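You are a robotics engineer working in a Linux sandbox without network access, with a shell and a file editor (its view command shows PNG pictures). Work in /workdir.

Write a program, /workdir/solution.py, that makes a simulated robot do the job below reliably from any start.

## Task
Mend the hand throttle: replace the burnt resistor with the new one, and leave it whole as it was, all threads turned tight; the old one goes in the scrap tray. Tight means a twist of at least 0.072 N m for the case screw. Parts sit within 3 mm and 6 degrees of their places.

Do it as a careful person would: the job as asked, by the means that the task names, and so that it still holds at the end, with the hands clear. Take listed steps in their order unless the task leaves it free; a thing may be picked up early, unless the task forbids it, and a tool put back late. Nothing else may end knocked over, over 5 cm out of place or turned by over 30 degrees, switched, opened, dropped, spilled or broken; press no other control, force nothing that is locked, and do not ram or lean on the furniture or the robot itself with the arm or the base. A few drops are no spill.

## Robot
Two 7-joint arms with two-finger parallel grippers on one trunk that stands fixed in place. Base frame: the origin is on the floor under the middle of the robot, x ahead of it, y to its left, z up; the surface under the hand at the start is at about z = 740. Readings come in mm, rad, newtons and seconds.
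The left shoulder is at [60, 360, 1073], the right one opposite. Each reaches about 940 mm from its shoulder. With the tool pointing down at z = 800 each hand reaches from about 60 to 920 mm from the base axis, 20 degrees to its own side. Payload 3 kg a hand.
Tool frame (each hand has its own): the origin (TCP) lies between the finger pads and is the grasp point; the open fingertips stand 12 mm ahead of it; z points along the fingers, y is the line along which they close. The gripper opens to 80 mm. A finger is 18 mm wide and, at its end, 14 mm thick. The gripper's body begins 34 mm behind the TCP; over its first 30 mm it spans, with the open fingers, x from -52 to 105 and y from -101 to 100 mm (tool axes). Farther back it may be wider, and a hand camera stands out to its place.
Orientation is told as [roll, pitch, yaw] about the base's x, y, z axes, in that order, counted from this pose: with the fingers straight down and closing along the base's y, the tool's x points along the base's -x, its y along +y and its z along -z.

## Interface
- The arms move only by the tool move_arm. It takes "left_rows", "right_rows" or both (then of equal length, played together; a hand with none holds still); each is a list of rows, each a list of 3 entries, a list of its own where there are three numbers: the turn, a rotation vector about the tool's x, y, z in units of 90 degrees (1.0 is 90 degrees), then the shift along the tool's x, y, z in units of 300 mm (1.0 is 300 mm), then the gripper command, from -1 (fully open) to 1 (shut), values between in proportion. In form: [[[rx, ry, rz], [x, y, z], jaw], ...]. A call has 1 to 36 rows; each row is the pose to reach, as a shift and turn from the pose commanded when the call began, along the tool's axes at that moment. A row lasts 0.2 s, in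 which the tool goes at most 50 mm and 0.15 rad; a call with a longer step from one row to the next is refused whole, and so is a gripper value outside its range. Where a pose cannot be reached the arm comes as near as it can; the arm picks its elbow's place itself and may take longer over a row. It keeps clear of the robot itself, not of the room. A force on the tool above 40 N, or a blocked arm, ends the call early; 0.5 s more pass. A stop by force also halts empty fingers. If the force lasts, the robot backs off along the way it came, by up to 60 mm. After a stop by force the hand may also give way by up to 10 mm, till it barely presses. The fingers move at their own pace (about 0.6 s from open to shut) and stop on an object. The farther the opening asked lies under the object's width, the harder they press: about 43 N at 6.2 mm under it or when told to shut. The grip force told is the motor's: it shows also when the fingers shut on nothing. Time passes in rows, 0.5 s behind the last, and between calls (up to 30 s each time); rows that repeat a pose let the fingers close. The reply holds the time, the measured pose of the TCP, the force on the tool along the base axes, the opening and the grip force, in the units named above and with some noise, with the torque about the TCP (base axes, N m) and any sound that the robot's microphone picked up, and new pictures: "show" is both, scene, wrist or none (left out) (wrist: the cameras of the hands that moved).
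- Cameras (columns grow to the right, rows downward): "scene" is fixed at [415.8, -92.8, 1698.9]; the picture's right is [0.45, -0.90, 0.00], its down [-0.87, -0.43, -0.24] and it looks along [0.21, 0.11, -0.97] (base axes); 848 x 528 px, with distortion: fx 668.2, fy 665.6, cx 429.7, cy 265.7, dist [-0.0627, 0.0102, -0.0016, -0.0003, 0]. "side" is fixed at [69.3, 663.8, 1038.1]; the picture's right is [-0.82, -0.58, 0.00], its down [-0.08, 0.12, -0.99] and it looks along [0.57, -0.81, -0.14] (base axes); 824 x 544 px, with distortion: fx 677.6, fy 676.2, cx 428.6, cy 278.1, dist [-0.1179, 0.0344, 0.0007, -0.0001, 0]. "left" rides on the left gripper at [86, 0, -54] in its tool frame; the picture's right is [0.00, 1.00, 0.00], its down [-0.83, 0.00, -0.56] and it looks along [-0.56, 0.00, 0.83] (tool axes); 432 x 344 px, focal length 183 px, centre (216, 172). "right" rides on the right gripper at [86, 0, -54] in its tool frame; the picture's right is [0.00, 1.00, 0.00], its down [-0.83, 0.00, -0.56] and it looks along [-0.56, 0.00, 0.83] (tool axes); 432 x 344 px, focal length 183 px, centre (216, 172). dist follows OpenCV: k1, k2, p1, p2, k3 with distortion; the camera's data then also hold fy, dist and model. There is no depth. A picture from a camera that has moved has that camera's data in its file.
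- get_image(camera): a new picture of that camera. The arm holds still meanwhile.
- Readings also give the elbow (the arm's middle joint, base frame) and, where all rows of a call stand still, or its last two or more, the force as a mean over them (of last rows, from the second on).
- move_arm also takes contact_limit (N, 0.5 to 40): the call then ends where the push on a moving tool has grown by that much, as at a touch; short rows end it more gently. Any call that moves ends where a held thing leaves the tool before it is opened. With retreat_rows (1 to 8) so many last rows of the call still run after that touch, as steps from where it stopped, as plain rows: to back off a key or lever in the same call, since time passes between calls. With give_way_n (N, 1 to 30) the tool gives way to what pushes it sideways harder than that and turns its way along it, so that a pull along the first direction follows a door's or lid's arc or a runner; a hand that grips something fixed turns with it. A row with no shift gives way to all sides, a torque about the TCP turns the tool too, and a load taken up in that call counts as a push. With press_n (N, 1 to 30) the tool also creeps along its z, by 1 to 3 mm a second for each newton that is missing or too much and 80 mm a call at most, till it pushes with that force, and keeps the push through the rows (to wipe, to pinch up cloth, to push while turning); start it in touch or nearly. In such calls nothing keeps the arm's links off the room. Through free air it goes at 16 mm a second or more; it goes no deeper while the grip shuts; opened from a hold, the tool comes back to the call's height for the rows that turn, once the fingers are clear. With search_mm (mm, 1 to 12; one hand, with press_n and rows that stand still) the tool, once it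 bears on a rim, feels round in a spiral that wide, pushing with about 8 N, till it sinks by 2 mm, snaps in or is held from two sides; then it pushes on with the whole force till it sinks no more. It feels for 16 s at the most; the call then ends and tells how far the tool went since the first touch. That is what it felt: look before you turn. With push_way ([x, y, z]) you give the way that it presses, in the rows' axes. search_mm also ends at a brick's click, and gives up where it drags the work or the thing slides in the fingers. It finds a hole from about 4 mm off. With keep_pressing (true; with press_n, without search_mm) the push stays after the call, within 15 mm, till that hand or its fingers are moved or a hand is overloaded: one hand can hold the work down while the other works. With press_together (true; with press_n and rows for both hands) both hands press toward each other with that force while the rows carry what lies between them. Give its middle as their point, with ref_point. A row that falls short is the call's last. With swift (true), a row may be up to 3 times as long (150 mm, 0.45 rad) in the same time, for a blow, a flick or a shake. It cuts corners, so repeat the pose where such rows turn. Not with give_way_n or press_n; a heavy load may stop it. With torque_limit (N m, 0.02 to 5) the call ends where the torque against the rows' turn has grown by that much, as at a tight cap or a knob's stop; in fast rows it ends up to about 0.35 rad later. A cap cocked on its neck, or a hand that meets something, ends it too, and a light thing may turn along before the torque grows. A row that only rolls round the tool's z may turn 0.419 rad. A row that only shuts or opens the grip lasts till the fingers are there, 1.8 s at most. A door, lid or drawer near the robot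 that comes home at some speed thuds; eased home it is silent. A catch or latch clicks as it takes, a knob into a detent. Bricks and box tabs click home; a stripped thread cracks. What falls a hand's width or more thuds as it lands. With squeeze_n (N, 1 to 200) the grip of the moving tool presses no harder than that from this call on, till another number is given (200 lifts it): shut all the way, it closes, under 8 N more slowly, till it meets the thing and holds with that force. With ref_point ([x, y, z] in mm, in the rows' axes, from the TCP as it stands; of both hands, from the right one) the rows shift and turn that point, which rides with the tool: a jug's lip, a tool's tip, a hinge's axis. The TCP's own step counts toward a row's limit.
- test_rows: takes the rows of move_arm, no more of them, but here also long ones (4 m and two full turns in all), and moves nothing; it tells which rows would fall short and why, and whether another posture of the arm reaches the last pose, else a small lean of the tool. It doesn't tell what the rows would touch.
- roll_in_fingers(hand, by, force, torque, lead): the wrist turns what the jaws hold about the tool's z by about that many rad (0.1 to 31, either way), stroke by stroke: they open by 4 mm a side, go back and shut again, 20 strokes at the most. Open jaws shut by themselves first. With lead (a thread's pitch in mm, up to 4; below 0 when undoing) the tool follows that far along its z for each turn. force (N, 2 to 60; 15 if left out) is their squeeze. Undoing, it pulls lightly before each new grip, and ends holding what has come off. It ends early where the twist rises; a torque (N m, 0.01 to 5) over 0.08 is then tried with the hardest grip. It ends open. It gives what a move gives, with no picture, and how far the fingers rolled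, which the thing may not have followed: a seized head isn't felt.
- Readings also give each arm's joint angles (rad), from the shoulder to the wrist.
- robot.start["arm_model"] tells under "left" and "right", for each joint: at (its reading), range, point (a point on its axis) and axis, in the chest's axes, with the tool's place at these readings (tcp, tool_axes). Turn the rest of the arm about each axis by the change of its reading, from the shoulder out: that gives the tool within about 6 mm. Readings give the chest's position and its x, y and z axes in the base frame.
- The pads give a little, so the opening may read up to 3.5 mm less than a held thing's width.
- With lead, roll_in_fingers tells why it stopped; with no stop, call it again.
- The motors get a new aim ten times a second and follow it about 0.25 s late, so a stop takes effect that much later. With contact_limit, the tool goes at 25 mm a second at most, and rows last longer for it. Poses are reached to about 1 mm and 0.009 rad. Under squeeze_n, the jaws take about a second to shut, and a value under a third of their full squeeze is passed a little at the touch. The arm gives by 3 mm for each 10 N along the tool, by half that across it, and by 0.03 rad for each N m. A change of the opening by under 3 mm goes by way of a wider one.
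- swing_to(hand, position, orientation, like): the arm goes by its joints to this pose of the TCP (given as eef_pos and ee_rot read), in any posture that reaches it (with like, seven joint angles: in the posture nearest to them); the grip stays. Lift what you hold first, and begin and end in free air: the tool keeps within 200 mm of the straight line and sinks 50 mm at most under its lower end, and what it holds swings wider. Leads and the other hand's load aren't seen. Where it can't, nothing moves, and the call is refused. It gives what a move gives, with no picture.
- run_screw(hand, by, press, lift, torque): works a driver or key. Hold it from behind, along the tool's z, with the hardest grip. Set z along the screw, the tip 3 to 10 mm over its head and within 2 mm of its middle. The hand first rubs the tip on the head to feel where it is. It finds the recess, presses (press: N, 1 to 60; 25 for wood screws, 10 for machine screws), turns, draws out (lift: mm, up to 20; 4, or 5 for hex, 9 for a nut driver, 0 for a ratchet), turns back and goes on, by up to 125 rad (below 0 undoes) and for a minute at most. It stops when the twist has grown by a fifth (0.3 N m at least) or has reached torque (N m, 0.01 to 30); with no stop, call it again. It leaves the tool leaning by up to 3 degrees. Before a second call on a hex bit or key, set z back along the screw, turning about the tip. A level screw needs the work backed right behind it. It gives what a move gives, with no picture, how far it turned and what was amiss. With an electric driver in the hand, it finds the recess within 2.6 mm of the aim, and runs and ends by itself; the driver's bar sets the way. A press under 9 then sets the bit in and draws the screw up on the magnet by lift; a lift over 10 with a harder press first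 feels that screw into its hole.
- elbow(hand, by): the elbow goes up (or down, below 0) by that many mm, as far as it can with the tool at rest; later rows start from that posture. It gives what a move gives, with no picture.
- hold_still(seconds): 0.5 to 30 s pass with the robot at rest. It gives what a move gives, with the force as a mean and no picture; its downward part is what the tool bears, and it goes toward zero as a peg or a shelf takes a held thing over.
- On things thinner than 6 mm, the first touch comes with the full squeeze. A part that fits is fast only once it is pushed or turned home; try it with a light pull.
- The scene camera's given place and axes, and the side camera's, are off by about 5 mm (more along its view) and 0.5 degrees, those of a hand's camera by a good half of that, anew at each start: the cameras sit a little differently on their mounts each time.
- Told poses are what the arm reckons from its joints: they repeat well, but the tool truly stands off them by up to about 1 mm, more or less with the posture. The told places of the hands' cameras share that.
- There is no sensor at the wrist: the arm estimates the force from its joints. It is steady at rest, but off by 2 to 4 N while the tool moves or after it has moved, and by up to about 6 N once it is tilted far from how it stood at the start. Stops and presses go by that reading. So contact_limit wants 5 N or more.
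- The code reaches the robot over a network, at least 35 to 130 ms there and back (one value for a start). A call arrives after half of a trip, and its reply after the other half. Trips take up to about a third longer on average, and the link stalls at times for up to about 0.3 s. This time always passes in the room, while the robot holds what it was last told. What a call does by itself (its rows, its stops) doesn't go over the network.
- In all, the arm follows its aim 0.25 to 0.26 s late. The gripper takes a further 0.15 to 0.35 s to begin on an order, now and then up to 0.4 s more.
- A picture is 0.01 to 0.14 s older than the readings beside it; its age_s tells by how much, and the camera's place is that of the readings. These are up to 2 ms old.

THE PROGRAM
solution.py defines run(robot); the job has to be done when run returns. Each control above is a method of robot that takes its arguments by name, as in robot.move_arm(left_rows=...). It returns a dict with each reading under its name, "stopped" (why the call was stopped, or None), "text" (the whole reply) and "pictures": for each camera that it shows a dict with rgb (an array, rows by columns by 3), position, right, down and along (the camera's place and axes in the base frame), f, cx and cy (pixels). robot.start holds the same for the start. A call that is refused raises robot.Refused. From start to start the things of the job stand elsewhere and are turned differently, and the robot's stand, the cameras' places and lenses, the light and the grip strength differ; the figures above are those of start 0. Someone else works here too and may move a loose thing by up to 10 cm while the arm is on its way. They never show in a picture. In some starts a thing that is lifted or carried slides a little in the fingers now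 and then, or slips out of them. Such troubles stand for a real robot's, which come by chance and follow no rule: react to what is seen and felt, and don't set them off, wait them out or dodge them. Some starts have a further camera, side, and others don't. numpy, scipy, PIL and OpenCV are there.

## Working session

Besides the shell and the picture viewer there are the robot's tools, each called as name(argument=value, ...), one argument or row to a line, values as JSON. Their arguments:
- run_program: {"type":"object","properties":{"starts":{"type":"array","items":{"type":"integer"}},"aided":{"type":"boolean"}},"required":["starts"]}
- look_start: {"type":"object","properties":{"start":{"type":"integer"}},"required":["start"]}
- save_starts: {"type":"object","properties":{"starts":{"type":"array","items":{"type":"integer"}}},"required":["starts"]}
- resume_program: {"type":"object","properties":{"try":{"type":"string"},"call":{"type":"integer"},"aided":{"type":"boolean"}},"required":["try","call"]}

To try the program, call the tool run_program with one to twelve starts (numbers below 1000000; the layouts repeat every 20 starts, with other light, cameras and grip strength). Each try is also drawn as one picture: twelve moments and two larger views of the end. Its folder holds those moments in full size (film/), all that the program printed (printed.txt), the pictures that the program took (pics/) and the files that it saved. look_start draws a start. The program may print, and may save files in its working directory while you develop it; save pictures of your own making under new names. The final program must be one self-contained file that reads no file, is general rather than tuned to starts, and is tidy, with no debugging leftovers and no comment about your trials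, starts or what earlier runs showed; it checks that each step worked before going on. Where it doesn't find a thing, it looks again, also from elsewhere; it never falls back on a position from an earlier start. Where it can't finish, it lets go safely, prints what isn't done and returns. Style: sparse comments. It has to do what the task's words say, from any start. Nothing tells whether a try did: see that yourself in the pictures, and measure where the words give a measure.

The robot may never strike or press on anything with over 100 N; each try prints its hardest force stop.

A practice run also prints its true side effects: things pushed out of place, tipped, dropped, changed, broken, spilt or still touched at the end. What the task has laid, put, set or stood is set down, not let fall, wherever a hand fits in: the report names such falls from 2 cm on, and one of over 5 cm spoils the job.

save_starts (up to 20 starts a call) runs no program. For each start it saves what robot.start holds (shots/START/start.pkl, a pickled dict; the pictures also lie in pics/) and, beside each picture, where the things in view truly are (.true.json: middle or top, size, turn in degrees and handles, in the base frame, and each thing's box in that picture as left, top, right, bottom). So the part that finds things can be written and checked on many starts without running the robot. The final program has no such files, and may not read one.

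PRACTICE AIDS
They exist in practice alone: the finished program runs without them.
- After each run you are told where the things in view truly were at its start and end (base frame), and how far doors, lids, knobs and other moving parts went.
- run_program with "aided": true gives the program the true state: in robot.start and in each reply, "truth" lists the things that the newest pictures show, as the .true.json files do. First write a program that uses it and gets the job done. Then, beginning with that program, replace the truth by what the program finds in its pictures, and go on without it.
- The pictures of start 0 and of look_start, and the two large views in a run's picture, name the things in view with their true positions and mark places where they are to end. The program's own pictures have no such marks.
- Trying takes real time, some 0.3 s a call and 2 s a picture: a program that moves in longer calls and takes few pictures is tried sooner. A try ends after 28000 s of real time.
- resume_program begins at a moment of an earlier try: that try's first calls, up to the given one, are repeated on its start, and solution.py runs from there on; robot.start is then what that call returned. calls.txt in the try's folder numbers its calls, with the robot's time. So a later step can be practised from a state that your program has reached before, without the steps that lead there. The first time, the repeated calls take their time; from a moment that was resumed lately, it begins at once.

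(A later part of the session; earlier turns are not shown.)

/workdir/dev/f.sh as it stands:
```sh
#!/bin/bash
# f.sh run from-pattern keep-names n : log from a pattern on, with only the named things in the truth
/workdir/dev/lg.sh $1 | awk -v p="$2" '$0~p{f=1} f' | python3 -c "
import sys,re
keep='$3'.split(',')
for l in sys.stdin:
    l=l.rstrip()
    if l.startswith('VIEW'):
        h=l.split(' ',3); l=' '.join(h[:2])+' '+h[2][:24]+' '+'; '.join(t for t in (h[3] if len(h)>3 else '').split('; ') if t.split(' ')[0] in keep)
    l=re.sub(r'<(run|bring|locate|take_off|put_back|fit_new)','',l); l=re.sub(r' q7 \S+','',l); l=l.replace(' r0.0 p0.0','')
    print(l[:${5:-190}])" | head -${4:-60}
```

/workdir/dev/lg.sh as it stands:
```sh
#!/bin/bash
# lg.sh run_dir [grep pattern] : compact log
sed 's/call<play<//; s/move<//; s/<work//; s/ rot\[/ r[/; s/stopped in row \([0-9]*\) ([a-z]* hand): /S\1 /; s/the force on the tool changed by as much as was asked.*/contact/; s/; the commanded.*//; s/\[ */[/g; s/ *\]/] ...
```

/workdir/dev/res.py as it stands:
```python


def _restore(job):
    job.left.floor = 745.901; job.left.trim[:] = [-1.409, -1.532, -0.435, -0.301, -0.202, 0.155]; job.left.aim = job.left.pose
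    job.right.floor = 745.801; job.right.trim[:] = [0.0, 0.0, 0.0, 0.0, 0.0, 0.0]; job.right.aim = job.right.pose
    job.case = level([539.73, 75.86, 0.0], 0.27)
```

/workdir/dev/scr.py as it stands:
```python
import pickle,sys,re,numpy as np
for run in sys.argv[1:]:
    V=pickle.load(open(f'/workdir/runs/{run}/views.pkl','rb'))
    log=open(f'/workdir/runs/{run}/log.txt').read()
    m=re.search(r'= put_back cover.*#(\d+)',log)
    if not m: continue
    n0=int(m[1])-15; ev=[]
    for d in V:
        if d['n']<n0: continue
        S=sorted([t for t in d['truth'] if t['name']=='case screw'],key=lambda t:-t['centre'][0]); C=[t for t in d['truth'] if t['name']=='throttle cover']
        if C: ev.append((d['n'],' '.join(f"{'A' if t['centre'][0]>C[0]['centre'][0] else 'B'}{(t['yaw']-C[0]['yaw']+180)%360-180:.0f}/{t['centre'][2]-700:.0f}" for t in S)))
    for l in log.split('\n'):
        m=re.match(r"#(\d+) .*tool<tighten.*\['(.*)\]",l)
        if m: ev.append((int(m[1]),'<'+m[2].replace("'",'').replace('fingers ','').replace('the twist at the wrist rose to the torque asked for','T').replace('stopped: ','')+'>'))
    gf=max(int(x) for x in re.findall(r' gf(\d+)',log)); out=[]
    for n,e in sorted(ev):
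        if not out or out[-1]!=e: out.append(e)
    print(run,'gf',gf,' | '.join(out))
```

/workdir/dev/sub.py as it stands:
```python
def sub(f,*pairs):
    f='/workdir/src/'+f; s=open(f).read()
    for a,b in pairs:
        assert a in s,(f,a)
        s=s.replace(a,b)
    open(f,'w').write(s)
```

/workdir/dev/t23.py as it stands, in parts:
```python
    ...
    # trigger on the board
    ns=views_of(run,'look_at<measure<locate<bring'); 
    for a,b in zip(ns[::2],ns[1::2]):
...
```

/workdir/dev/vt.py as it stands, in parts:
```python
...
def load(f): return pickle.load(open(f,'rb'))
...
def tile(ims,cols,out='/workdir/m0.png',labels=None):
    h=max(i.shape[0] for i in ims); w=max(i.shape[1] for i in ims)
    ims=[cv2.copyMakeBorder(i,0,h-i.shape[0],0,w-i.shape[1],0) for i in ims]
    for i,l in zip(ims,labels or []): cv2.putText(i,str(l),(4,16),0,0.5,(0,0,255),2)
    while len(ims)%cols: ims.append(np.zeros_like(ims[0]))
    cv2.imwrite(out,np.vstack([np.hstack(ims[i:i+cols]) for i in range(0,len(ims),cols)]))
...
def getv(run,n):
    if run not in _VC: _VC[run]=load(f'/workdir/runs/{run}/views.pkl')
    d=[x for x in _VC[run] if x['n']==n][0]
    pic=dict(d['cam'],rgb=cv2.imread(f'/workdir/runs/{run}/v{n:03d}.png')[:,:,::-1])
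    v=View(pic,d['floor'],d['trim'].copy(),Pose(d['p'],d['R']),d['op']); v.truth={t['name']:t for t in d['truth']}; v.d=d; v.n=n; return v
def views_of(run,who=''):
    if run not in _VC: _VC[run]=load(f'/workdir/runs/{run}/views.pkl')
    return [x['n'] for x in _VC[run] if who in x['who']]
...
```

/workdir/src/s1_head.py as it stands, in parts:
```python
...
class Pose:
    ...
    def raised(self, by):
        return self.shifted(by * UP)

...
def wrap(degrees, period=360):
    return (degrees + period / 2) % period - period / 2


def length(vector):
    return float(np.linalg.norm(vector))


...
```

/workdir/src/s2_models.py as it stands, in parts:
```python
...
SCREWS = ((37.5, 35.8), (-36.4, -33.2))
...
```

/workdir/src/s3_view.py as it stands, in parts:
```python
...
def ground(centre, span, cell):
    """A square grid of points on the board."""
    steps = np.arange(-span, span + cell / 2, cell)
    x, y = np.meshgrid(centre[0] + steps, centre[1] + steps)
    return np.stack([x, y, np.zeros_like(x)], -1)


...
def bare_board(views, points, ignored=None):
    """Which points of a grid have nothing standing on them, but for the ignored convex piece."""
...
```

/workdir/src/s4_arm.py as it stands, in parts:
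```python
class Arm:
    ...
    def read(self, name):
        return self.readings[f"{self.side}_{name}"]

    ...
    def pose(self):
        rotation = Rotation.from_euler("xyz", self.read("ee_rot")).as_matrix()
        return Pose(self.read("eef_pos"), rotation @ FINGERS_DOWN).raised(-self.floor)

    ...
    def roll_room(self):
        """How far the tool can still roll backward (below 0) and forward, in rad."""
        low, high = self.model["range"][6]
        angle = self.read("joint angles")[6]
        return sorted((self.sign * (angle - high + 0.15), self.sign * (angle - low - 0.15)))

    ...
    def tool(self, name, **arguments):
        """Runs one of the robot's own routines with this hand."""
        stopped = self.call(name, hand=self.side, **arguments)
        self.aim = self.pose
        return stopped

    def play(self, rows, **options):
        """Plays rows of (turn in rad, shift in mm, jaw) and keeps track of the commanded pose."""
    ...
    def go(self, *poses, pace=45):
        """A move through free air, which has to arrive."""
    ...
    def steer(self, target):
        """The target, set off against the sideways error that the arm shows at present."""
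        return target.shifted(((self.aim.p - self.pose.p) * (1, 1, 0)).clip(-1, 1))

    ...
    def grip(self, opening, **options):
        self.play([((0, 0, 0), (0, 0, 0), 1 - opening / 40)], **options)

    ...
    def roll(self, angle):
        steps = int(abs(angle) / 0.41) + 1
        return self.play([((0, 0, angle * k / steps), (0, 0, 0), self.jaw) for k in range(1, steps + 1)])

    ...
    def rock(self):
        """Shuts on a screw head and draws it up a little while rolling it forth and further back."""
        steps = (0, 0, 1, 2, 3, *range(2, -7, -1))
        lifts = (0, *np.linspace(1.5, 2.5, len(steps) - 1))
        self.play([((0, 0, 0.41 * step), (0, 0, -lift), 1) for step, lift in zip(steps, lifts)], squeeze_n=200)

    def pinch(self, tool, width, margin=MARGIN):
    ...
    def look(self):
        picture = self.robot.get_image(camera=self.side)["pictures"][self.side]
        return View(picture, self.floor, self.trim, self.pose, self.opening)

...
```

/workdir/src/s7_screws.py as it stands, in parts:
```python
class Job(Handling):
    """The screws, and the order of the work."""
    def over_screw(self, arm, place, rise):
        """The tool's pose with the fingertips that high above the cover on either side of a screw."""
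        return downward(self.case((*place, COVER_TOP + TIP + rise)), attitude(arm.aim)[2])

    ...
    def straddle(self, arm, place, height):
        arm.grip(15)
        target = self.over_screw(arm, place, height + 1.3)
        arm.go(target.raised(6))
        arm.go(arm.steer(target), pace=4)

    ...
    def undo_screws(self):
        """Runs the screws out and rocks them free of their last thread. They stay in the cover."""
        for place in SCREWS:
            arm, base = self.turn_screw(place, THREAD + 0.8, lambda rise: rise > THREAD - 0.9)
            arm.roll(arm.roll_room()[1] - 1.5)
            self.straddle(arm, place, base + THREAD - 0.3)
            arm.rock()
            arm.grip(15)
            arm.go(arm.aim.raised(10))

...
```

```bash
cd /workdir; grep VIEW runs/024_start22/log.txt | head -1 | grep -o "screw \[[^;]*"; echo; for r in 22 23 25 24; do echo $r; grep VIEW runs/023_start$r/log.txt | sed -n '10,22p' | grep -o "VIEW [0-9]* [a-z_<]*\|screw \[[^;]*" | tr '\n' ' ' | sed 's/VIEW/\nVIEW/g' | sed 's/look_at<//' | cut -c1-130 | tail -9 | head -7; echo; done; echo; grep -v "FIT\|SPOT\|= feel" runs/021_start10/log.txt | grep "head_rise [0-9-]\|VIEW" | sed -E 's/(VIEW [0-9]+) \S+ .*(screw \[.*screw \[[^;]*).*/\1 \2/' | sed -n '10,32p' | cut -c1-120
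```

```text
screw [578, 112, 776] y-12 t0
screw [504, 44, 771] y-90 t0

22
VIEW 118 measure<locate<bring screw [577, 112, 776] y106 t0 screw [504, 43, 776] y138 t0 
VIEW 120 overview<free_place<bring screw [577, 112, 776] y106 t0 screw [504, 43, 776] y138 t0 
VIEW 122 free_place<bring<take_cover_off screw [577, 112, 776] y106 t0 screw [504, 43, 776] y138 t0 
VIEW 128 lifted<bring<take_cover_off<run screw [577, 112, 789] y105 t9 screw [503, 43, 789] y138 t9 
VIEW 130 carry<set_down<bring<take_cover_off screw [589, 252, 789] y105 t9 screw [514, 183, 790] y138 t9 
VIEW 134 carry<set_down<recover<bring screw [588, 252, 789] y106 t8 screw [514, 183, 789] y138 t8 
VIEW 141 see_case<find_case<measure screw [588, 252, 776] y106 t0 screw [514, 183, 776] y138 t0 

23
VIEW 114 measure<locate<bring screw [727, 61, 776] y83 t0 screw [653, -8, 776] y135 t0 
VIEW 116 overview<free_place<bring screw [727, 61, 776] y83 t0 screw [653, -8, 776] y135 t0 
VIEW 118 free_place<bring<take_cover_off screw [727, 61, 776] y83 t0 screw [653, -8, 776] y135 t0 
VIEW 124 lifted<bring<take_cover_off<run screw [727, 61, 790] y83 t9 screw [653, -8, 790] y135 t9 
VIEW 126 carry<set_down<bring<take_cover_off screw [737, 202, 789] y83 t9 screw [663, 133, 790] y135 t9 
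VIEW 130 carry<set_down<recover<bring screw [737, 201, 789] y83 t9 screw [663, 132, 789] y135 t9 
VIEW 137 see_case<find_case<measure screw [738, 200, 776] y83 t0 screw [664, 132, 776] y135 t0 

25
VIEW 114 measure<locate<bring screw [678, 62, 776] y148 t0 screw [604, -7, 776] y136 t0 
VIEW 116 overview<free_place<bring screw [678, 62, 776] y148 t0 screw [604, -7, 776] y136 t0 
VIEW 118 free_place<bring<take_cover_off screw [678, 62, 776] y148 t0 screw [604, -7, 776] y136 t0 
VIEW 124 lifted<bring<take_cover_off<run screw [678, 62, 789] y148 t9 screw [603, -6, 790] y135 t9 
VIEW 126 carry<set_down<bring<take_cover_off screw [689, 202, 791] y147 t10 screw [614, 134, 790] y135 t10 
VIEW 130 carry<set_down<recover<bring screw [689, 202, 790] y147 t9 screw [615, 134, 790] y135 t9 
VIEW 137 see_case<find_case<measure screw [689, 203, 776] y147 t0 screw [615, 134, 776] y135 t0 

24
VIEW 114 measure<locate<bring screw [679, 111, 776] y18 t0 screw [603, 44, 776] y84 t0 
VIEW 116 overview<free_place<bring screw [679, 111, 776] y18 t0 screw [603, 44, 776] y84 t0 
VIEW 118 free_place<bring<take_cover_off screw [679, 111, 776] y18 t0 screw [603, 44, 776] y84 t0 
VIEW 124 lifted<bring<take_cover_off<run screw [679, 110, 789] y18 t9 screw [603, 44, 789] y84 t9 
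VIEW 130 see_case<measure<locate screw [679, 111, 776] y18 t0 screw [603, 44, 776] y85 t0 
VIEW 132 measure<locate<bring screw [679, 111, 776] y18 t0 screw [603, 44, 776] y85 t0 
VIEW 134 measure<locate<bring screw [679, 111, 776] y18 t0 screw [603, 44, 776] y85 t0 


VIEW 40 screw [477, 111, 771] y-90 t0; screw [403, 42, 771] y-90 t0
  = head_rise -0.00 t=75 #48
  = head_rise 3.70 t=154 #70
VIEW 73 screw [479, 111, 776] y-125 t0; screw [404, 43, 771] y-91 t0
  = head_rise 4.50 t=170 #82
  = head_rise 4.80 t=194 #96
VIEW 100 screw [478, 112, 776] y-33 t0; screw [406, 42, 771] y-89 t0
  = head_rise -0.20 t=208 #108
  = head_rise 3.60 t=284 #130
VIEW 133 screw [479, 112, 776] y-33 t0; screw [407, 42, 776] y63 t0
  = head_rise 4.80 t=300 #142
  = head_rise 4.30 t=324 #156
VIEW 160 screw [480, 112, 776] y-32 t0; screw [408, 41, 776] y63 t0
VIEW 162 screw [480, 112, 776] y-32 t0; screw [408, 41, 776] y63 t0
VIEW 164 screw [480, 112, 776] y-32 t0; screw [408, 41, 776] y63 t0
VIEW 166 screw [480, 112, 776] y-32 t0; screw [408, 41, 776] y63 t0
VIEW 168 screw [480, 112, 776] y-32 t0; screw [408, 41, 776] y63 t0
VIEW 174 screw [481, 111, 790] y-33 t9; screw [408, 40, 790] y63 t9
VIEW 180 screw [481, 112, 776] y-33 t0; screw [408, 42, 776] y63 t0
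VIEW 182 screw [481, 112, 776] y-33 t0; screw [408, 42, 776] y63 t0
VIEW 184 screw [481, 112, 776] y-33 t0; screw [408, 42, 776] y63 t0
VIEW 186 screw [481, 112, 776] y-33 t0; screw [408, 42, 776] y63 t0
  = head_rise 4.50 t=376 #195
```

```bash
cd /workdir; python3 - <<'E'
exec(open('/workdir/dev/sub.py').read())
sub('s4_arm.py',('''        """Shuts on a screw head and draws it up a little while rolling it forth and further back."""
        steps = (0, 0, 1, 2, 3, *range(2, -7, -1))
        lifts = (0, *np.linspace(1.5, 2.5, len(steps) - 1))
        self.play([((0, 0, 0.41 * step), (0, 0, -lift), 1) for step, lift in zip(steps, lifts)], squeeze_n=200)
''','''        """Shuts on a screw head, bears down a little, and rolls it forth and further back."""
        steps = (0, 1, 2, 3, 4, 4, *range(3, -4, -1))
        self.grip(0, squeeze_n=200)
        self.play([((0, 0, 0.41 * step), (0, 0, 1.0), 1) for step in steps])
'''))
sub('s7_screws.py',("arm.roll_room()[1] - 1.5)","arm.roll_room()[1] - 2.2)"))
E
cat > dev/e19.py <<'E'

def run(robot):
    job = Job(robot); _restore(job); a = job.left; place = SCREWS[0]
    def yaw():
        v = a.look()
        s = [t for t in v.truth if t["name"] == "case screw" and length((np.array(t["centre"]) - a.pose.p)[:2]) < 20][0]
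        return s["yaw"]
    def ready():
        a.grip(15); a.roll(a.roll_room()[1] - 2.2); a.go(a.steer(job.over_screw(a, place, 6.0)))
    def locked():
        ready(); a.grip(0, squeeze_n=200); y0 = yaw(); a.roll(-0.8); y1 = yaw()
        return "LOCKED" if abs(wrap(y1 - y0)) < 20 else "free"
    def old():
        steps = (0, 0, 1, 2, 3, *range(2, -7, -1))
        lifts = (0, *np.linspace(1.5, 2.5, len(steps) - 1))
        a.play([((0, 0, 0.41 * step), (0, 0, -lift), 1) for step, lift in zip(steps, lifts)], squeeze_n=200)
    job.straddle(a, place, 4.7)
    for k, op in enumerate((a.rock, a.rock, old, a.rock, old, a.rock, old, a.rock, a.rock)):
        ready(); y0 = yaw(); op(); y1 = yaw(); a.grip(15); y2 = yaw()
        print(op.__name__, "net %.0f, on opening %.0f" % (wrap(y1 - y0), wrap(y2 - y1)), locked())
    a.grip(15); a.go(a.aim.raised(20))
    for k in range(2):
        job.straddle(a, place, 4.7); ready()
        stopped = a.tool("roll_in_fingers", by=-1.5, force=30, lead=-0.01, torque=0.05); a.jaw = 1 - a.opening / 40
        v = a.look(); print(stopped, a.pose.p, a.opening, [(t["name"][-5:], t["centre"][2]) for t in v.truth if "case" in t["name"]])
        a.grip(15); print(locked()); ready(); old(); a.grip(15); print(locked()); a.grip(15); a.go(a.aim.raised(10))
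E
dev/build.sh res.py e19.py
```

```text
1451 solution.py
```

resume_program(
  try="runs/023_start22",
  call=64,
  aided=true,
)

```text
start 22: the program ran to its end; ended at 359 s after 206 calls; force stops 0; side effects: none; picture: runs/025_start22/film.png
truly, at the start (base frame, mm): new resistor middle [577.0, -56.0, 752.0], turned -80.0 degrees; wiper trigger middle [575.0, 91.0, 760.0], turned -90.0 degrees; throttle cover middle [555.0, 71.0, 767.0], turned -90.0 degrees; case screw middle [577.0, 111.0, 771.0], turned -90.0 degrees; case screw middle [503.0, 42.0, 771.0], turned -90.0 degrees; burnt resistor middle [611.0, 75.0, 760.0], turned -90.0 degrees; scrap tray inside top [530.0, -210.0, 750.0], turned -90.0 degrees; stubby screwdriver middle [558.0, 371.0, 794.0], turned 76.0 degrees; scrap tray middle [530.0, -210.0, 757.0], turned -90.0 degrees; throttle work board middle [540.0, 75.0, 760.0], turned -90.0 degrees; throttle case middle [549.0, 71.0, 757.0], turned -90.0 degrees
truly, at the end (base frame, mm): new resistor middle [577.0, -56.0, 753.0], turned -80.0 degrees; wiper trigger middle [576.0, 92.0, 760.0], turned -87.0 degrees; throttle cover middle [556.0, 72.0, 767.0], turned -90.0 degrees; case screw middle [578.0, 113.0, 776.0], turned 150.0 degrees; case screw middle [504.0, 43.0, 771.0], turned -80.0 degrees; burnt resistor middle [612.0, 77.0, 760.0], turned -90.0 degrees; scrap tray inside top [530.0, -210.0, 750.0], turned -90.0 degrees; throttle case middle [550.0, 72.0, 757.0], turned -90.0 degrees; throttle work board middle [540.0, 75.0, 760.0], turned -90.0 degrees; stubby screwdriver middle [558.0, 371.0, 794.0], turned 55.0 degrees; throttle leaflet middle [844.0, 11.0, 873.0], turned -85.0 degrees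; scrap tray middle [530.0, -210.0, 757.0], turned -90.0 degrees
rock net 67, on opening 0 free
rock net 69, on opening 0 free
old net 141, on opening 0 LOCKED
rock net 69, on opening 1 free
old net 149, on opening 1 LOCKED
rock net 71, on opening -1 free
old net 145, on opening 0 LOCKED
rock net 72, on opening 0 free
rock net 74, on opening 1 free
None [577.  110.7  47. ] 14.6 [('screw', 776.0), ('screw', 771.0), (' case', 757.0)]
free
LOCKED
the twist at the wrist rose to the torque asked for [576.8 112.7  47.3] 14.6 [('screw', 776.0), ('screw', 771.0), (' case', 757.0)]
LOCKED
free
```

```bash
cd /workdir; grep VIEW runs/025_start22/log.txt | grep -o "VIEW [0-9]*\|screw \[50[^;]*" | tr '\n' ' ' | sed 's/VIEW //g; s/screw \[[0-9, ]*\] //g; s/ t0//g'; echo; grep VIEW runs/024_start22/log.txt | grep -o "screw \[50[^;]*" | sed 's/screw \[[0-9, ]*\] //g; s/ t0//g' | tr '\n' ' '; echo; for r in runs/023_* runs/021_*; do grep VIEW $r/log.txt | grep feel_cover -B0 | head -0; python3 - $r <<'E'
import sys,pickle
V=pickle.load(open(sys.argv[1]+'/views.pkl','rb'))
o=[]
for d in V[8:16]:
    S=sorted([t for t in d['truth'] if t['name']=='case screw'],key=lambda t:t['centre'][0])
    if S and S[0]['centre'][2]<773 and len(S)==2: o.append(int(S[0]['yaw']))
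print(sys.argv[1][5:],o,end=' | ')
E
done
```

```text
7 y-90 10 y-90 12 y-90 17 y-90 19 y-90 23 y-90 26 y-90 28 y-90 33 y-90 35 y-90 39 y-90 41 y-89 43 y-89 48 y-90 50 y-89 54 y-89 57 y-90 59 y-90 64 y-90 66 y-90 70 y-90 72 y-81 74 y-81 79 y-80 81 y-80 85 y-79 88 y-80 90 y-80 95 y-80 97 y-80 101 y-80 103 y-80 105 y-80 110 y-81 112 y-79 116 y-80 119 y-80 121 y-80 126 y-80 128 y-80 132 y-80 135 y-80 137 y-80 142 y-80 144 y-80 154 y-80 160 y-80 162 y-81 172 y-80 174 y-79 184 y-79 190 y-80 192 y-80 202 y-81 204 y-80 
y-90 y-90 y-90 y-90 y-90 y-90 y-90 y-90 y-90 y-89 y-89 y-89 y-89 y-89 y-89 y-89 y-89 y-89 y-89 y-90 y-89 y-90 y-90 y-90 y-90 y-89 y-89 y-90 y-90 y-90 y-90 y-90 y-90 y-90 y-90 y-90 y-90 y-90 y-90 y-90 y-90 y-90 y-90 y-90 
023_start21 [-90, -90, -89] | 023_start22 [-90, -90, -90] | 023_start23 [-90, -90, -90] | 023_start24 [-90, -90, -77] | 023_start25 [-90, -90, -90] | 023_start26 [-90, -90, -89] | 023_start28 [-90, -90, -90] | 023_start29 [-90, -90, -90] | 023_start30 [-90, -90, -89] | 023_start37 [-90, -90, -90] | 023_start38 [-90, -90, -90] | 023_start39 [-90, -90, -89] | 021_start0 [-90, -90, -89] | 021_start1 [-90, -90, -90] | 021_start10 [-90, -90, -91, -89] | 021_start11 [-90, -90, -91] | 021_start12 [-90, -90, -89] | 021_start13 [-90, -90, -90] | 021_start14 [-90, -90, -90] | 021_start15 [-90, -90, -91] | 021_start16 [-90, -90, -90] | 021_start18 [-90, -90, -90] | 021_start7 [-90, -90, -90] | 021_start8 [-90, -90, -90] | 
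```

```bash
cd /workdir; grep -A8 "^#66\|^#67" runs/025_start22/log.txt | grep -v "^--" | sed -E 's/(VIEW [0-9]+) \S+ .*(cover \[.*screw \[[^;]*).*/\1 \2/' | cut -c1-200 | head -10; python3 dev/scr.py 023_start24 023_start28; dev/f.sh 023_start24 '^#50[0-9] ' screwdriver 40 200 2>/dev/null | grep -v "FIT\|= feel"
```

```text
#67 210.6 l call<play<grip<ready<run p[577.5 112.1  47.3] rot[  0.1   0.  -72.1] F[-0.7 -0.5 -0.5] op14.6 gf0 q3 0.49 q7 -0.44 
#68 211.8 l call<play<roll<ready<run p[576.8 111.9  46.8] rot[   0.    -0.1 -121.6] F[-0.2  0.1  1.1] op14.6 gf0 q3 0.64 q7 -1.21 
#69 212.6 l call<play<move<go<ready p[577.2 112.4  46.9] rot[   0.    -0.1 -121.1] F[0.4 0.2 0.8] op14.6 gf0 q3 0.64 q7 -1.20 
VIEW 70 cover [556, 72, 767] y-90 t0; screw [578, 112, 776] y115 t0; screw [504, 43, 771] y-90 t0
#71 216.5 l call<play<old<run<run p[578.  112.4  49.6] rot[ 0.  -0.2 19.9] F[-0.8 -0.4  0.4] op7.6 gf24 q3 0.19 q7 0.94 
VIEW 72 cover [556, 72, 767] y-90 t0; screw [579, 113, 778] y-96 t1; screw [504, 43, 771] y-81 t0
#73 218.2 l call<play<grip<run<run p[577.9 112.1  49.7] rot[-0.2  0.1 19.7] F[ 0.1 -0.3  0.8] op15.5 gf0 q3 0.20 q7 0.93 
VIEW 74 cover [556, 72, 767] y-90 t0; screw [578, 112, 776] y-95 t0; screw [504, 44, 771] y-81 t0
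#75 219.1 l call<play<grip<ready<locked p[577.9 112.1  49.7] rot[-0.2  0.1 19.8] F[ 0.1 -0.5  0.7] op15.5 gf0 q3 0.20 q7 0.93 
023_start24 gf 32 A-112/76 B-55/76 | <rolled: 6.004, strokes: 5> | A-130/71 B-55/76 | <rolled: 6.004, strokes: 6> | A-131/71 B-78/71 | <turned: 0.0, the twist has grown> | A-143/71 B-77/71
023_start28 gf 40 A-28/76 B-169/76 | <rolled: 0.035, strokes: 2, T> | A-52/71 B-169/76 | <rolled: 0.035, strokes: 2, T> | A-52/71 B167/71
#500 984.2 l go<travel p[656.8 373.1 104.1] r[0.2 0. -2.4] F[1. -0.3 0.2] op60.0 gf0 q3 0.02
#501 985.0 l go<pinch p[656.6 373.1 89.] r[0.2 0. -2.4] F[2.2 0.7 -0.8] op60.0 gf0 q3 0.02
#502 987.0 l feel<pinch p[656.4 373.1 74.2] r[0.2 0. -2.4] F[0.6 2.3 -0.3] op60.0 gf0 q3 0.02
#503 988.5 l grip<pinch<tighten_screws p[656.6 372.6 74.2] r[0.1 0. -2.5] F[1.3 0. 0.5] op31.5 gf31 q3 0.02
 = pinch t=988 #503
#504 990.9 l go<tighten_screws p[656.8 372.6 134.] r[0.1 0. -2.4] F[1.8 1.5 -3.7] op31.3 gf32 q3 0.03
VIEW 505 tighten_screws screwdriver [659, 373, 853] y29 t88
 = find_tip t=991 #505
#506 993.3 l go<travel p[652.7 153.7 124.9] r[-0.1 -0.1 -2.4] F[0.9 1.2 -2.] op31.3 gf31 q3 0.10
VIEW 507 hover<tighten_with_drive screwdriver [655, 154, 844] y26 t88
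 = find_tip t=993 #507
#508 994.4 l go<travel p[670.8 120.1 124.1] r[-0.1 0. -2.4] F[1.9 2.8 -1.8] op31.3 gf31 q3 0.10
VIEW 509 hover<tighten_with_drive screwdriver [673, 121, 843] y28 t88
#510 996.3 l feel<tighten_with_driver p[671. 119.2 113.3] r[-0.1 0. -2.4] F[2.1 0.7 -1.3] op31.3 gf31 q3 0.10
#511 1017.3 l call<tool<tighten_with_driver<tighten_screws p[676.4 112.8 104.1] r[4.3 3.4 -64.] F[1. 1.9 -2.2] op31.2 gf31 q3 0.23 ['turned: 0.0', 'stopped: the twist has grown']
#512 1018.2 l go<tighten_with_driver p[676. 113. 119.1] r[4.3 3.4 -64.1] F[1.3 1.8 -2.] op31.2 gf32 q3 0.24
 = tighten_with_driver t=1018 #512
#513 1020.6 l go<travel p[579. 156.7 124.4] r[0.1 0.1 -2.5] F[3.9 2.2 -0.9] op31.6 gf0 q3 0.13
VIEW 514 hover<tighten_with_drive screwdriver [545, 160, 780] y16 t77
```

```bash
cd /workdir; tail -12 runs/023_start26/log.txt | grep -v FIT | cut -c1-170 | head -9; grep "free_place cover\|choose_grip cover" runs/019_start6/log.txt runs/019_start19/log.txt runs/019_start17/log.txt runs/021_start18/log.txt| cut -c1-140; python3 - <<'E'
exec(open('/workdir/dev/vt.py').read())
ims=[]
for run,c in (('023_start26',(740,-25)),('019_start6',(740,-25))):
    vs=[getv(run,n) for n in views_of(run,'free_place')[:2]]
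    pts=ground(c,400,2.0); b=bare_board(vs,pts)
    ims+= [v.picture['rgb'][:,:,::-1].copy() for v in vs]+[cv2.cvtColor(np.ascontiguousarray((b*255).astype(np.uint8).T[::-1,::-1]),cv2.COLOR_GRAY2BGR)]
tile(ims,3)
E
```

```text
  = measure cover [739.94 -24.93   0.  ] r0.0 p0.0 y0.91 m0.86 t=268 #116
  = choose_grip cover [737.42 -53.58  33.5 ] [ 0. -0.  8.] w39 t=268 #116
#117 272.1 r call<play<move<go<travel p[ 781.  -124.1  200.6] rot[0.2 0.1 0.7] F[-0.5  1.3  0. ] op79.7 gf0 q3 0.17 q7 0.36 
VIEW 118 look_at<overview<free_place<bring new [851, -204, 753] y-21 t0; trigger [776, -9, 760] y-90 t1; cover [756, -29, 767] y-89 t0; screw [777, 11, 776] y-30 t0; scre
#119 274.7 r call<play<move<go<travel p[782.6 -52.4 149.8] rot[ 0.1  0.3 60.7] F[0.6 0.6 0.5] op79.7 gf0 q3 0.30 q7 -0.55 
VIEW 120 look_at<free_place<bring<take_cover_off new [851, -204, 753] y-21 t0; trigger [776, -9, 760] y-90 t1; cover [756, -29, 767] y-89 t0; screw [777, 11, 776] y-30 t0
  TROUBLE free_place there is no room to lay the cover down
  TROUBLE bring there is no room to lay the cover down
  TROUBLE take_cover_off there is no room to lay the cover down
runs/019_start6/log.txt:  = choose_grip cover [736.73 -52.46  33.5 ] [ 0. -0.  8.] w39 t=256 #101
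runs/019_start6/log.txt:  = free_place cover [679.57  46.15 -13.  ] r0.0 p0.0 y30.31 t=261 #105
runs/019_start19/log.txt:  = choose_grip cover [688.37 -52.77  33.5 ] [ 0. -0.  9.] w39 t=240 #99
runs/019_start19/log.txt:  = free_place cover [700.87 115.88 -13.  ] r0.0 p0.0 y1.00 t=245 #103
runs/019_start17/log.txt:  = choose_grip cover [738.27  47.65  33.5 ] [ 0. -0.  7.] w39 t=242 #100
runs/019_start17/log.txt:  = free_place cover [751.43 216.23 -13.  ] r0.0 p0.0 y-0.32 t=248 #104
runs/021_start18/log.txt:  = choose_grip cover [736.85  -2.7   33.5 ] [ 0. -0.  8.] w39 t=241 #99
runs/021_start18/log.txt:  = free_place cover [749.47 165.94 -13.  ] r0.0 p0.0 y0.76 t=247 #103
runs/021_start18/log.txt:  = choose_grip cover [739.82  96.45  23.79] [-4. -4.  5.] w39 t=276 #122
```

View /workdir/m0.png

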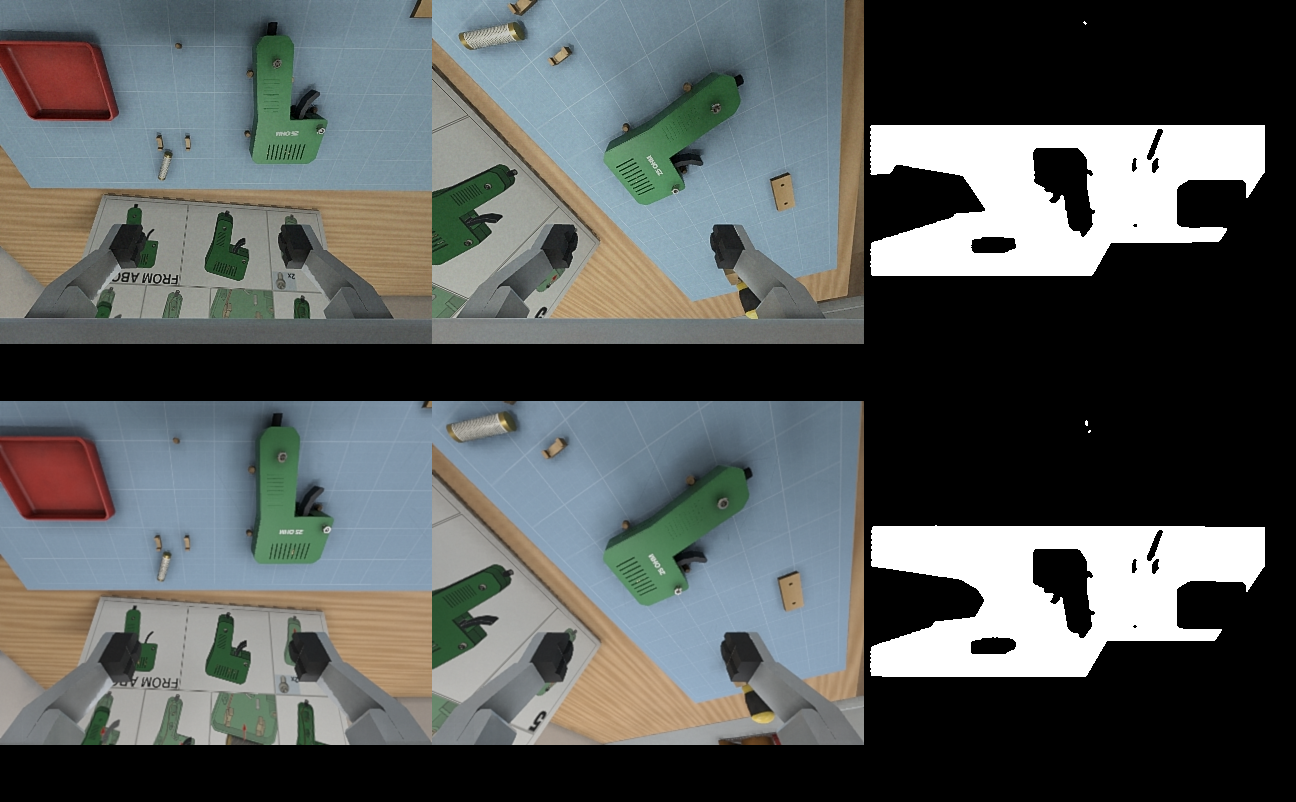

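```bash
cd /workdir; dev/f.sh 023_start37 '^#456 ' new 75 260 2>/dev/null | grep -v "FIT\|SPOT\|= feel\|VIEW" | head -44 | cut -c1-250; grep "^#477" runs/023_start37/log.txt | cut -c100-600
```

```text
#456 837.3 l feel<pinch p[675. -22.8 17.7] r[0.1 -0.1 -76.5] F[-0.5 0.6 0.2] op57.0 gf0 q3 0.24
#457 839.0 l grip<pinch<pick p[675. -22.7 17.5] r[0.1 -0.1 -76.5] F[0. 1.1 0.1] op49.1 gf32 q3 0.24
 = pinch t=839 #457
#458 840.6 l go<pick p[675.4 -22.3 48.6] r[0.1 -0.1 -76.5] F[-0.3 -1.7 -0.2] op49.1 gf32 q3 0.26
 = pick new resistor t=841 #458
#459 844.1 l go<travel p[835.7 55.4 47.3] r[-0.1 15.8 176.2] F[0.1 -0.7 1.1] op49.1 gf32 q3 0.45
 = has_slid False t=844 #460
#461 845.1 l go<travel p[835.4 55.4 47.3] r[-0.1 15.7 175.8] F[-0.8 0.4 0.] op49.1 gf32 q3 0.45
#463 846.9 l feel<lower p[835.8 54.2 37.4] r[-0.1 15.7 175.8] F[0.4 0.3 0.6] op49.1 gf32 q3 0.44
#464 848.5 l feel<lower p[836.2 54.6 30.] r[-0.1 15.8 175.8] F[0.5 0.7 3.4] op49.1 gf32 q3 0.44
#465 849.3 l lower<deliver p[834.9 54.7 29.8] r[-0.1 15.7 175.7] F[0.1 -0.3 1.4] op49.1 gf32 q3 0.44
 = lower True t=849 #465
#466 850.5 l grip<let_go<release p[835.8 54.4 29.8] r[-0.1 15.7 175.7] F[0.5 0.4 0.6] op57.1 gf0 q3 0.44
#467 851.8 l go<let_go p[828.7 55.4 52.5] r[-0.1 15.8 175.8] F[0.4 -0.4 -1.1] op57.1 gf0 q3 0.44
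#468 857.6 l go<travel p[471.2 348.3 249.7] r[0.6 -2. -22.7] F[-1. -0.4 -2.2] op57.1 gf0 q3 0.36
#469 859.0 l go<travel p[420.2 388.9 249.6] r[0.1 0. 0.1] F[-0.1 -1.1 0.3] op57.1 gf0 q3 0.36
#470 860.5 l call<tool<park<use p[419.9 388.6 249.4] r[0.3 0.1 0.] F[-1.2 0.4 -1.2] op57.1 gf0 q3 -0.06
#471 864.2 l go<travel p[784.5 57.2 87.2] r[-0.3 -0.2 -13.8] F[-1.1 -0.4 -0.4] op80.1 gf0 q3 0.13
 = see_case case True t=864 #472
#473 867.6 l go<travel p[782.6 61.8 71.7] r[0. 0. -104.1] F[-1.5 -1.4 -0.1] op80.1 gf0 q3 0.35
#475 870.8 l go<travel p[786.5 77.7 71.7] r[-0.2 -0.3 -14.3] F[-0.2 -2.5 1.1] op80.1 gf0 q3 0.11
 = measure new resistor [838.32 54.24 13.6] y85.89 m0.84 t=871 #476
#477 872.8 l go<travel p[830.6 56.5 71.6] r[0.5 -7.2 -5.5] F[-1.2 -0.1 0.6] op0.0 gf24 q3 0.03 ['left hand out of reach, approached as far as the arm can: row 2 (row 2: the arm is stretched; short by 7.0 mm and 0.017 rad)']
#478 873.8 l go<touch p[831. 56.4 62.] r[0.5 -7.5 -5.] F[-0.3 0.3 0.5] op0.0 gf25 q3 0.02 ['left hand out of reach, approached as far as the arm can: row 1 (row 1: the arm is stretched; short by 22.0 mm and 0.017 rad)']
#479 875.9 l feel<touch p[830.2 57.4 49.5] r[0.5 -7.7 -5.] F[0.4 -1.1 -0.1] op0.0 gf25 q3 -0.02 ['left hand out of reach, approached as far as the arm can: row 7 (row 7: the arm is stretched; short by 3.0 mm and 0.0 rad)']
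 = touch 18.68 t=876 #479
#480 876.9 l go<sits p[830.9 57.5 77.8] r[0.5 -7.8 -5.] F[1.3 0.1 0.5] op0.0 gf25 q3 -0.05
 = sits new resistor False t=877 #480
 = choose_grip new resistor [836.07 51.4 22.37] [-1. -13. -94.] w12 t=877 #480
#481 879.5 l go<travel p[814.8 154.7 201.] r[0.2 -0.1 -4.2] F[1.8 1.6 0.4] op80.1 gf0 q3 -0.04
#483 883.0 l go<travel p[796.5 89.5 150.3] r[0. 0.1 -64.2] F[0.3 -0.9 -0.5] op80.1 gf0 q3 0.12
 = free_place new resistor [657.02 -40.36 6.4] y85.67 t=883 #484
#485 885.6 l go<travel p[829.2 51.7 51.8] r[12.9 0. -94.1] F[-0.8 0.2 0.6] op19.0 gf0 q3 0.14
#486 886.5 l go<pinch p[832.7 51.8 37.6] r[12.9 0. -94.1] F[-0.4 0.5 -0.6] op19.0 gf0 q3 0.14
#487 888.6 l feel<pinch p[836.3 51.4 22.5] r[12.9 0. -94.1] F[-0.3 -1.2 1.5] op19.0 gf0 q3 0.14
#488 889.6 l grip<pinch<pick p[836.2 51.2 22.5] r[12.9 0. -94.1] F[0.6 -0.3 0.5] op11.6 gf32 q3 0.14
 = pinch t=890 #488
#489 891.0 l go<pick p[836.2 51.2 46.] r[12.9 0. -94.] F[-0.2 0.2 -0.1] op11.6 gf32 q3 0.14
 = pick new resistor t=891 #489
#490 893.1 l go<travel p[656.3 -42.5 45.7] r[0. 0. -94.1] F[-1.5 -1.5 -0.2] op11.6 gf32 q3 0.22
 = has_slid False t=893 #491
#492 896.1 l feel<lower p[657.5 -44. 23.1] r[0.1 0. -94.1] F[-1.4 -1.1 0.6] op11.6 gf32 q3 0.21
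#493 897.7 l feel<lower p[656.8 -43.8 15.2] r[0.1 -0.1 -94.1] F[-1.4 -1.4 3.] op11.6 gf32 q3 0.21
#494 898.5 l lower<set_down p[656.8 -43.9 15.2] r[0. -0.1 -94.1] F[-1.1 -1.5 1.3] op11.6 gf32 q3 0.21
0.0 gf24 q3 0.03 q7 0.31 ['left hand out of reach, approached as far as the arm can: row 2 (row 2: the arm is stretched; short by 7.0 mm and 0.017 rad)']
```

```bash
cd /workdir; python3 - <<'E'
import pickle
V=pickle.load(open('/workdir/runs/023_start37/views.pkl','rb')); last=None
for d in V:
    for t in d['truth']:
        if t['name']=='throttle case':
            c=(t['centre'],t['yaw'])
            if last is None or max(abs(a-b) for a,b in zip(c[0],last[0]))>2: print(d['n'],d['who'],c); last=c
E
dev/f.sh 023_start37 '^#387 ' burnt,tray,case 90 170 2>/dev/null | grep -v "FIT\|= feel" | head -56
```

```text
4 look_at<find_throttle<get_ready<run ([749.0, 71.0, 757.0], -90.0)
124 lifted<bring<take_cover_off<run ([747.0, 71.0, 769.0], -91.0)
130 look_at<see_case<measure<locate ([749.0, 69.0, 757.0], -90.0)
209 lifted<bring<take_cover_off<run ([748.0, 69.0, 766.0], -91.0)
216 look_at<see_case<measure<locate ([749.0, 69.0, 757.0], -90.0)
420 look_at<measure<locate<bring ([777.0, 55.0, 757.0], -94.0)
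#387 698.8 r feel<pinch p[631.6 69.6 15.7] r[0.2 0. 89.6] F[-0.8 -0.2 1.2] op19.0 gf0 q3 0.43
#388 700.0 r grip<pinch<pick p[632.5 68.8 15.8] r[0.1 0. 89.6] F[-0.9 0.4 1.2] op11.6 gf31 q3 0.43
 = pinch t=700 #388
#389 701.7 r go<pick p[631.9 69.2 46.2] r[0.2 0. 89.6] F[0.1 1.4 0.] op11.6 gf32 q3 0.45
 = pick burnt resistor t=702 #389
#390 704.5 r go<travel p[733.2 -217.5 47.2] r[0. 0. 89.5] F[1. 0.9 0.7] op11.6 gf32 q3 0.43
VIEW 391 carry<deliver<scra burnt [733, -214, 784] y-91 t67; tray [730, -211, 757] y-90; case [749, 69, 757] y-90
 SPOT see_tray<deliver scrap tray []
 = see_tray True t=704 #391
#392 707.2 r feel<lower p[732.7 -217.8 28.3] r[-0.2 0.1 89.5] F[0.4 -0.3 -0.1] op11.6 gf32 q3 0.41
#393 709.2 r feel<lower p[733.6 -217.5 19.8] r[-0.2 0.1 89.5] F[-1. 0.7 1.5] op11.6 gf32 q3 0.41 ["S6 contact
#394 710.0 r lower<deliver p[733.6 -217.5 19.8] r[-0.2 0.1 89.5] F[-0.7 0.9 1.3] op11.6 gf32 q3 0.41
 = lower True t=710 #394
#395 711.3 r grip<let_go<release p[733.5 -217.5 19.7] r[-0.2 0.1 89.5] F[-0.8 1.4 1.4] op19.6 gf0 q3 0.41
#396 712.5 r go<let_go p[733.2 -217.7 44.2] r[-0.2 0.1 89.5] F[0.3 -1.7 -0.3] op19.6 gf0 q3 0.42
#397 716.8 r go<travel p[419.6 -390.2 250.] r[0.2 0.1 -0.2] F[-0.3 -0.1 0.2] op19.6 gf0 q3 0.40
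#398 718.0 r call<tool<park<use p[419.6 -390.2 249.9] r[0.1 0.1 -0.1] F[0.6 -0.1 0.8] op19.6 gf0 q3 0.14
#399 721.6 r go<travel p[737.1 -199.1 70.8] r[-0.2 0.1 79.2] F[0. -0.9 -1.3] op80.1 gf0 q3 0.23
VIEW 400 look_at<measure<b burnt [750, -188, 757] y-110 t26; tray [730, -211, 757] y-90; case [749, 69, 757] y-90
#401 724.8 r go<travel p[748.9 -216.6 71.1] r[0.2 -0.2 -10.6] F[-0.7 -2. -1.3] op80.1 gf0 q3 -0.07
VIEW 402 look_at<measure<b burnt [750, -188, 757] y-110 t26; tray [730, -211, 757] y-90; case [749, 69, 757] y-90
 SPOT measure burnt resistor [([755.0, -186.0], 82, 0.57)]
 SPOT measure burnt resistor [([749.0, -186.0], 82, 0.53)]
 SPOT measure burnt resistor [([743.0, -186.0], 82, 0.48)]
#403 729.4 r go<travel p[754.6 -169.8 70.7] r[0. 0. 79.5] F[-1.2 0.4 -0.4] op80.1 gf0 q3 0.23
VIEW 404 look_at<measure<b burnt [750, -188, 757] y-110 t26; tray [730, -211, 757] y-90; case [749, 69, 757] y-90
#405 732.5 r go<travel p[766.5 -186.8 69.8] r[-0.2 0.2 -10.9] F[0.2 -0.4 0.7] op80.1 gf0 q3 -0.06
VIEW 406 look_at<measure<b burnt [750, -188, 757] y-110 t26; tray [730, -211, 757] y-90; case [749, 69, 757] y-90
 SPOT measure burnt resistor [([753.0, -191.0], 75, 0.57)]
 SPOT measure burnt resistor [([748.0, -188.0], 75, 0.51)]
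 SPOT measure burnt resistor []
 = measure burnt resistor [749.81 -188.29 11.44] r0.0 p-0.7 y70.12 m0.68 t=732 #406
#407 735.9 r go<travel p[777.9 -78.1 199.9] r[0. 0.1 -0.9] F[-1.6 0.2 -0.6] op80.1 gf0 q3 -0.01
VIEW 408 look_at<overview<guesses burnt [750, -188, 757] y-110 t26; tray [730, -211, 757] y-90; case [749, 69, 757] y-90
 SPOT guesses burnt resistor [([678.0, 112.0], 82, 0.51), ([751.0, -192.0], 60, 0.51)]
#409 740.3 r go<travel p[420.1 -390.7 249.8] r[0.1 -0.3 0.2] F[0.7 -1.2 0.1] op80.1 gf0 q3 -0.19
#410 741.4 r call<tool<park<use<guesses p[420.4 -390.6 249.8] r[0.1 -0.2 0.2] F[-0.1 -0.3 0.] op80.1 gf0 q3 -0.06
#411 744.5 l go<travel p[780.4 202.5 200.5] r[0. -0.1 -0.6] F[-1.3 -0.3 1.1] op79.9 gf0 q3 0.07
VIEW 412 look_at<overview<guesses burnt [750, -188, 757] y-110 t26; case [749, 69, 757] y-90; tray [730, -211, 757] y-90
 SPOT guesses burnt resistor [([763.0, 349.0], 0, 0.66), ([784.0, 415.0], 172, 0.6)]
#413 749.3 l go<travel p[760. 333.8 69.7] r[0. 0.1 -100.6] F[-0.3 -0.3 1.4] op79.9 gf0 q3 0.29
VIEW 414 look_at<measure<b burnt [750, -188, 757] y-110 t26; case [749, 69, 757] y-90; tray [730, -211, 757] y-90
#415 752.5 l go<travel p[777.2 345.9 69.7] r[0.1 -0.1 -10.5] F[-0.6 0.4 0.] op79.9 gf0 q3 -0.00
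VIEW 416 look_at<measure<b burnt [750, -188, 757] y-110 t26; case [749, 69, 757] y-90; tray [730, -211, 757] y-90
 SPOT measure burnt resistor [([815.0, 394.0], 45, 0.54), ([800.0, 362.0], 82, 0.52)]
 SPOT measure burnt resistor [([793.0, 364.0], 82, 0.54), ([814.0, 365.0], 135, 0.53)]
 SPOT measure burnt resistor [([803.0, 365.0], 135, 0.59), ([760.0, 349.0], 0, 0.53)]
 = measure burnt resistor [762.38 343.59 6.4] y-5.52 m0.26 t=752 #416
#417 757.4 l go<travel p[781.1 398.8 69.3] r[0.2 0. -100.7] F[0.3 -2.4 -1.2] op79.9 gf0 q3 0.28
VIEW 418 look_at<measure<b burnt [750, -188, 757] y-110 t26; case [749, 69, 757] y-90; tray [730, -211, 757] y-90
#419 760.5 l go<travel p[797.5 412. 70.4] r[-0.4 0.1 -10.8] F[-7.4 3. 3.] op79.7 gf0 q3 0.00
VIEW 420 look_at<measure<b burnt [763, -202, 757] y-113 t27; case [777, 55, 757] y-94; tray [742, -223, 757] y-93
 SPOT measure burnt resistor [([790.0, 346.0], 90, 0.51), ([808.0, 362.0], 0, 0.48)]
 SPOT measure burnt resistor [([785.0, 349.0], 90, 0.51), ([803.0, 367.0], 0, 0.47)]
 SPOT measure burnt resistor [([781.0, 353.0], 90, 0.51), ([923.0, 359.0], 90, 0.48)]
```

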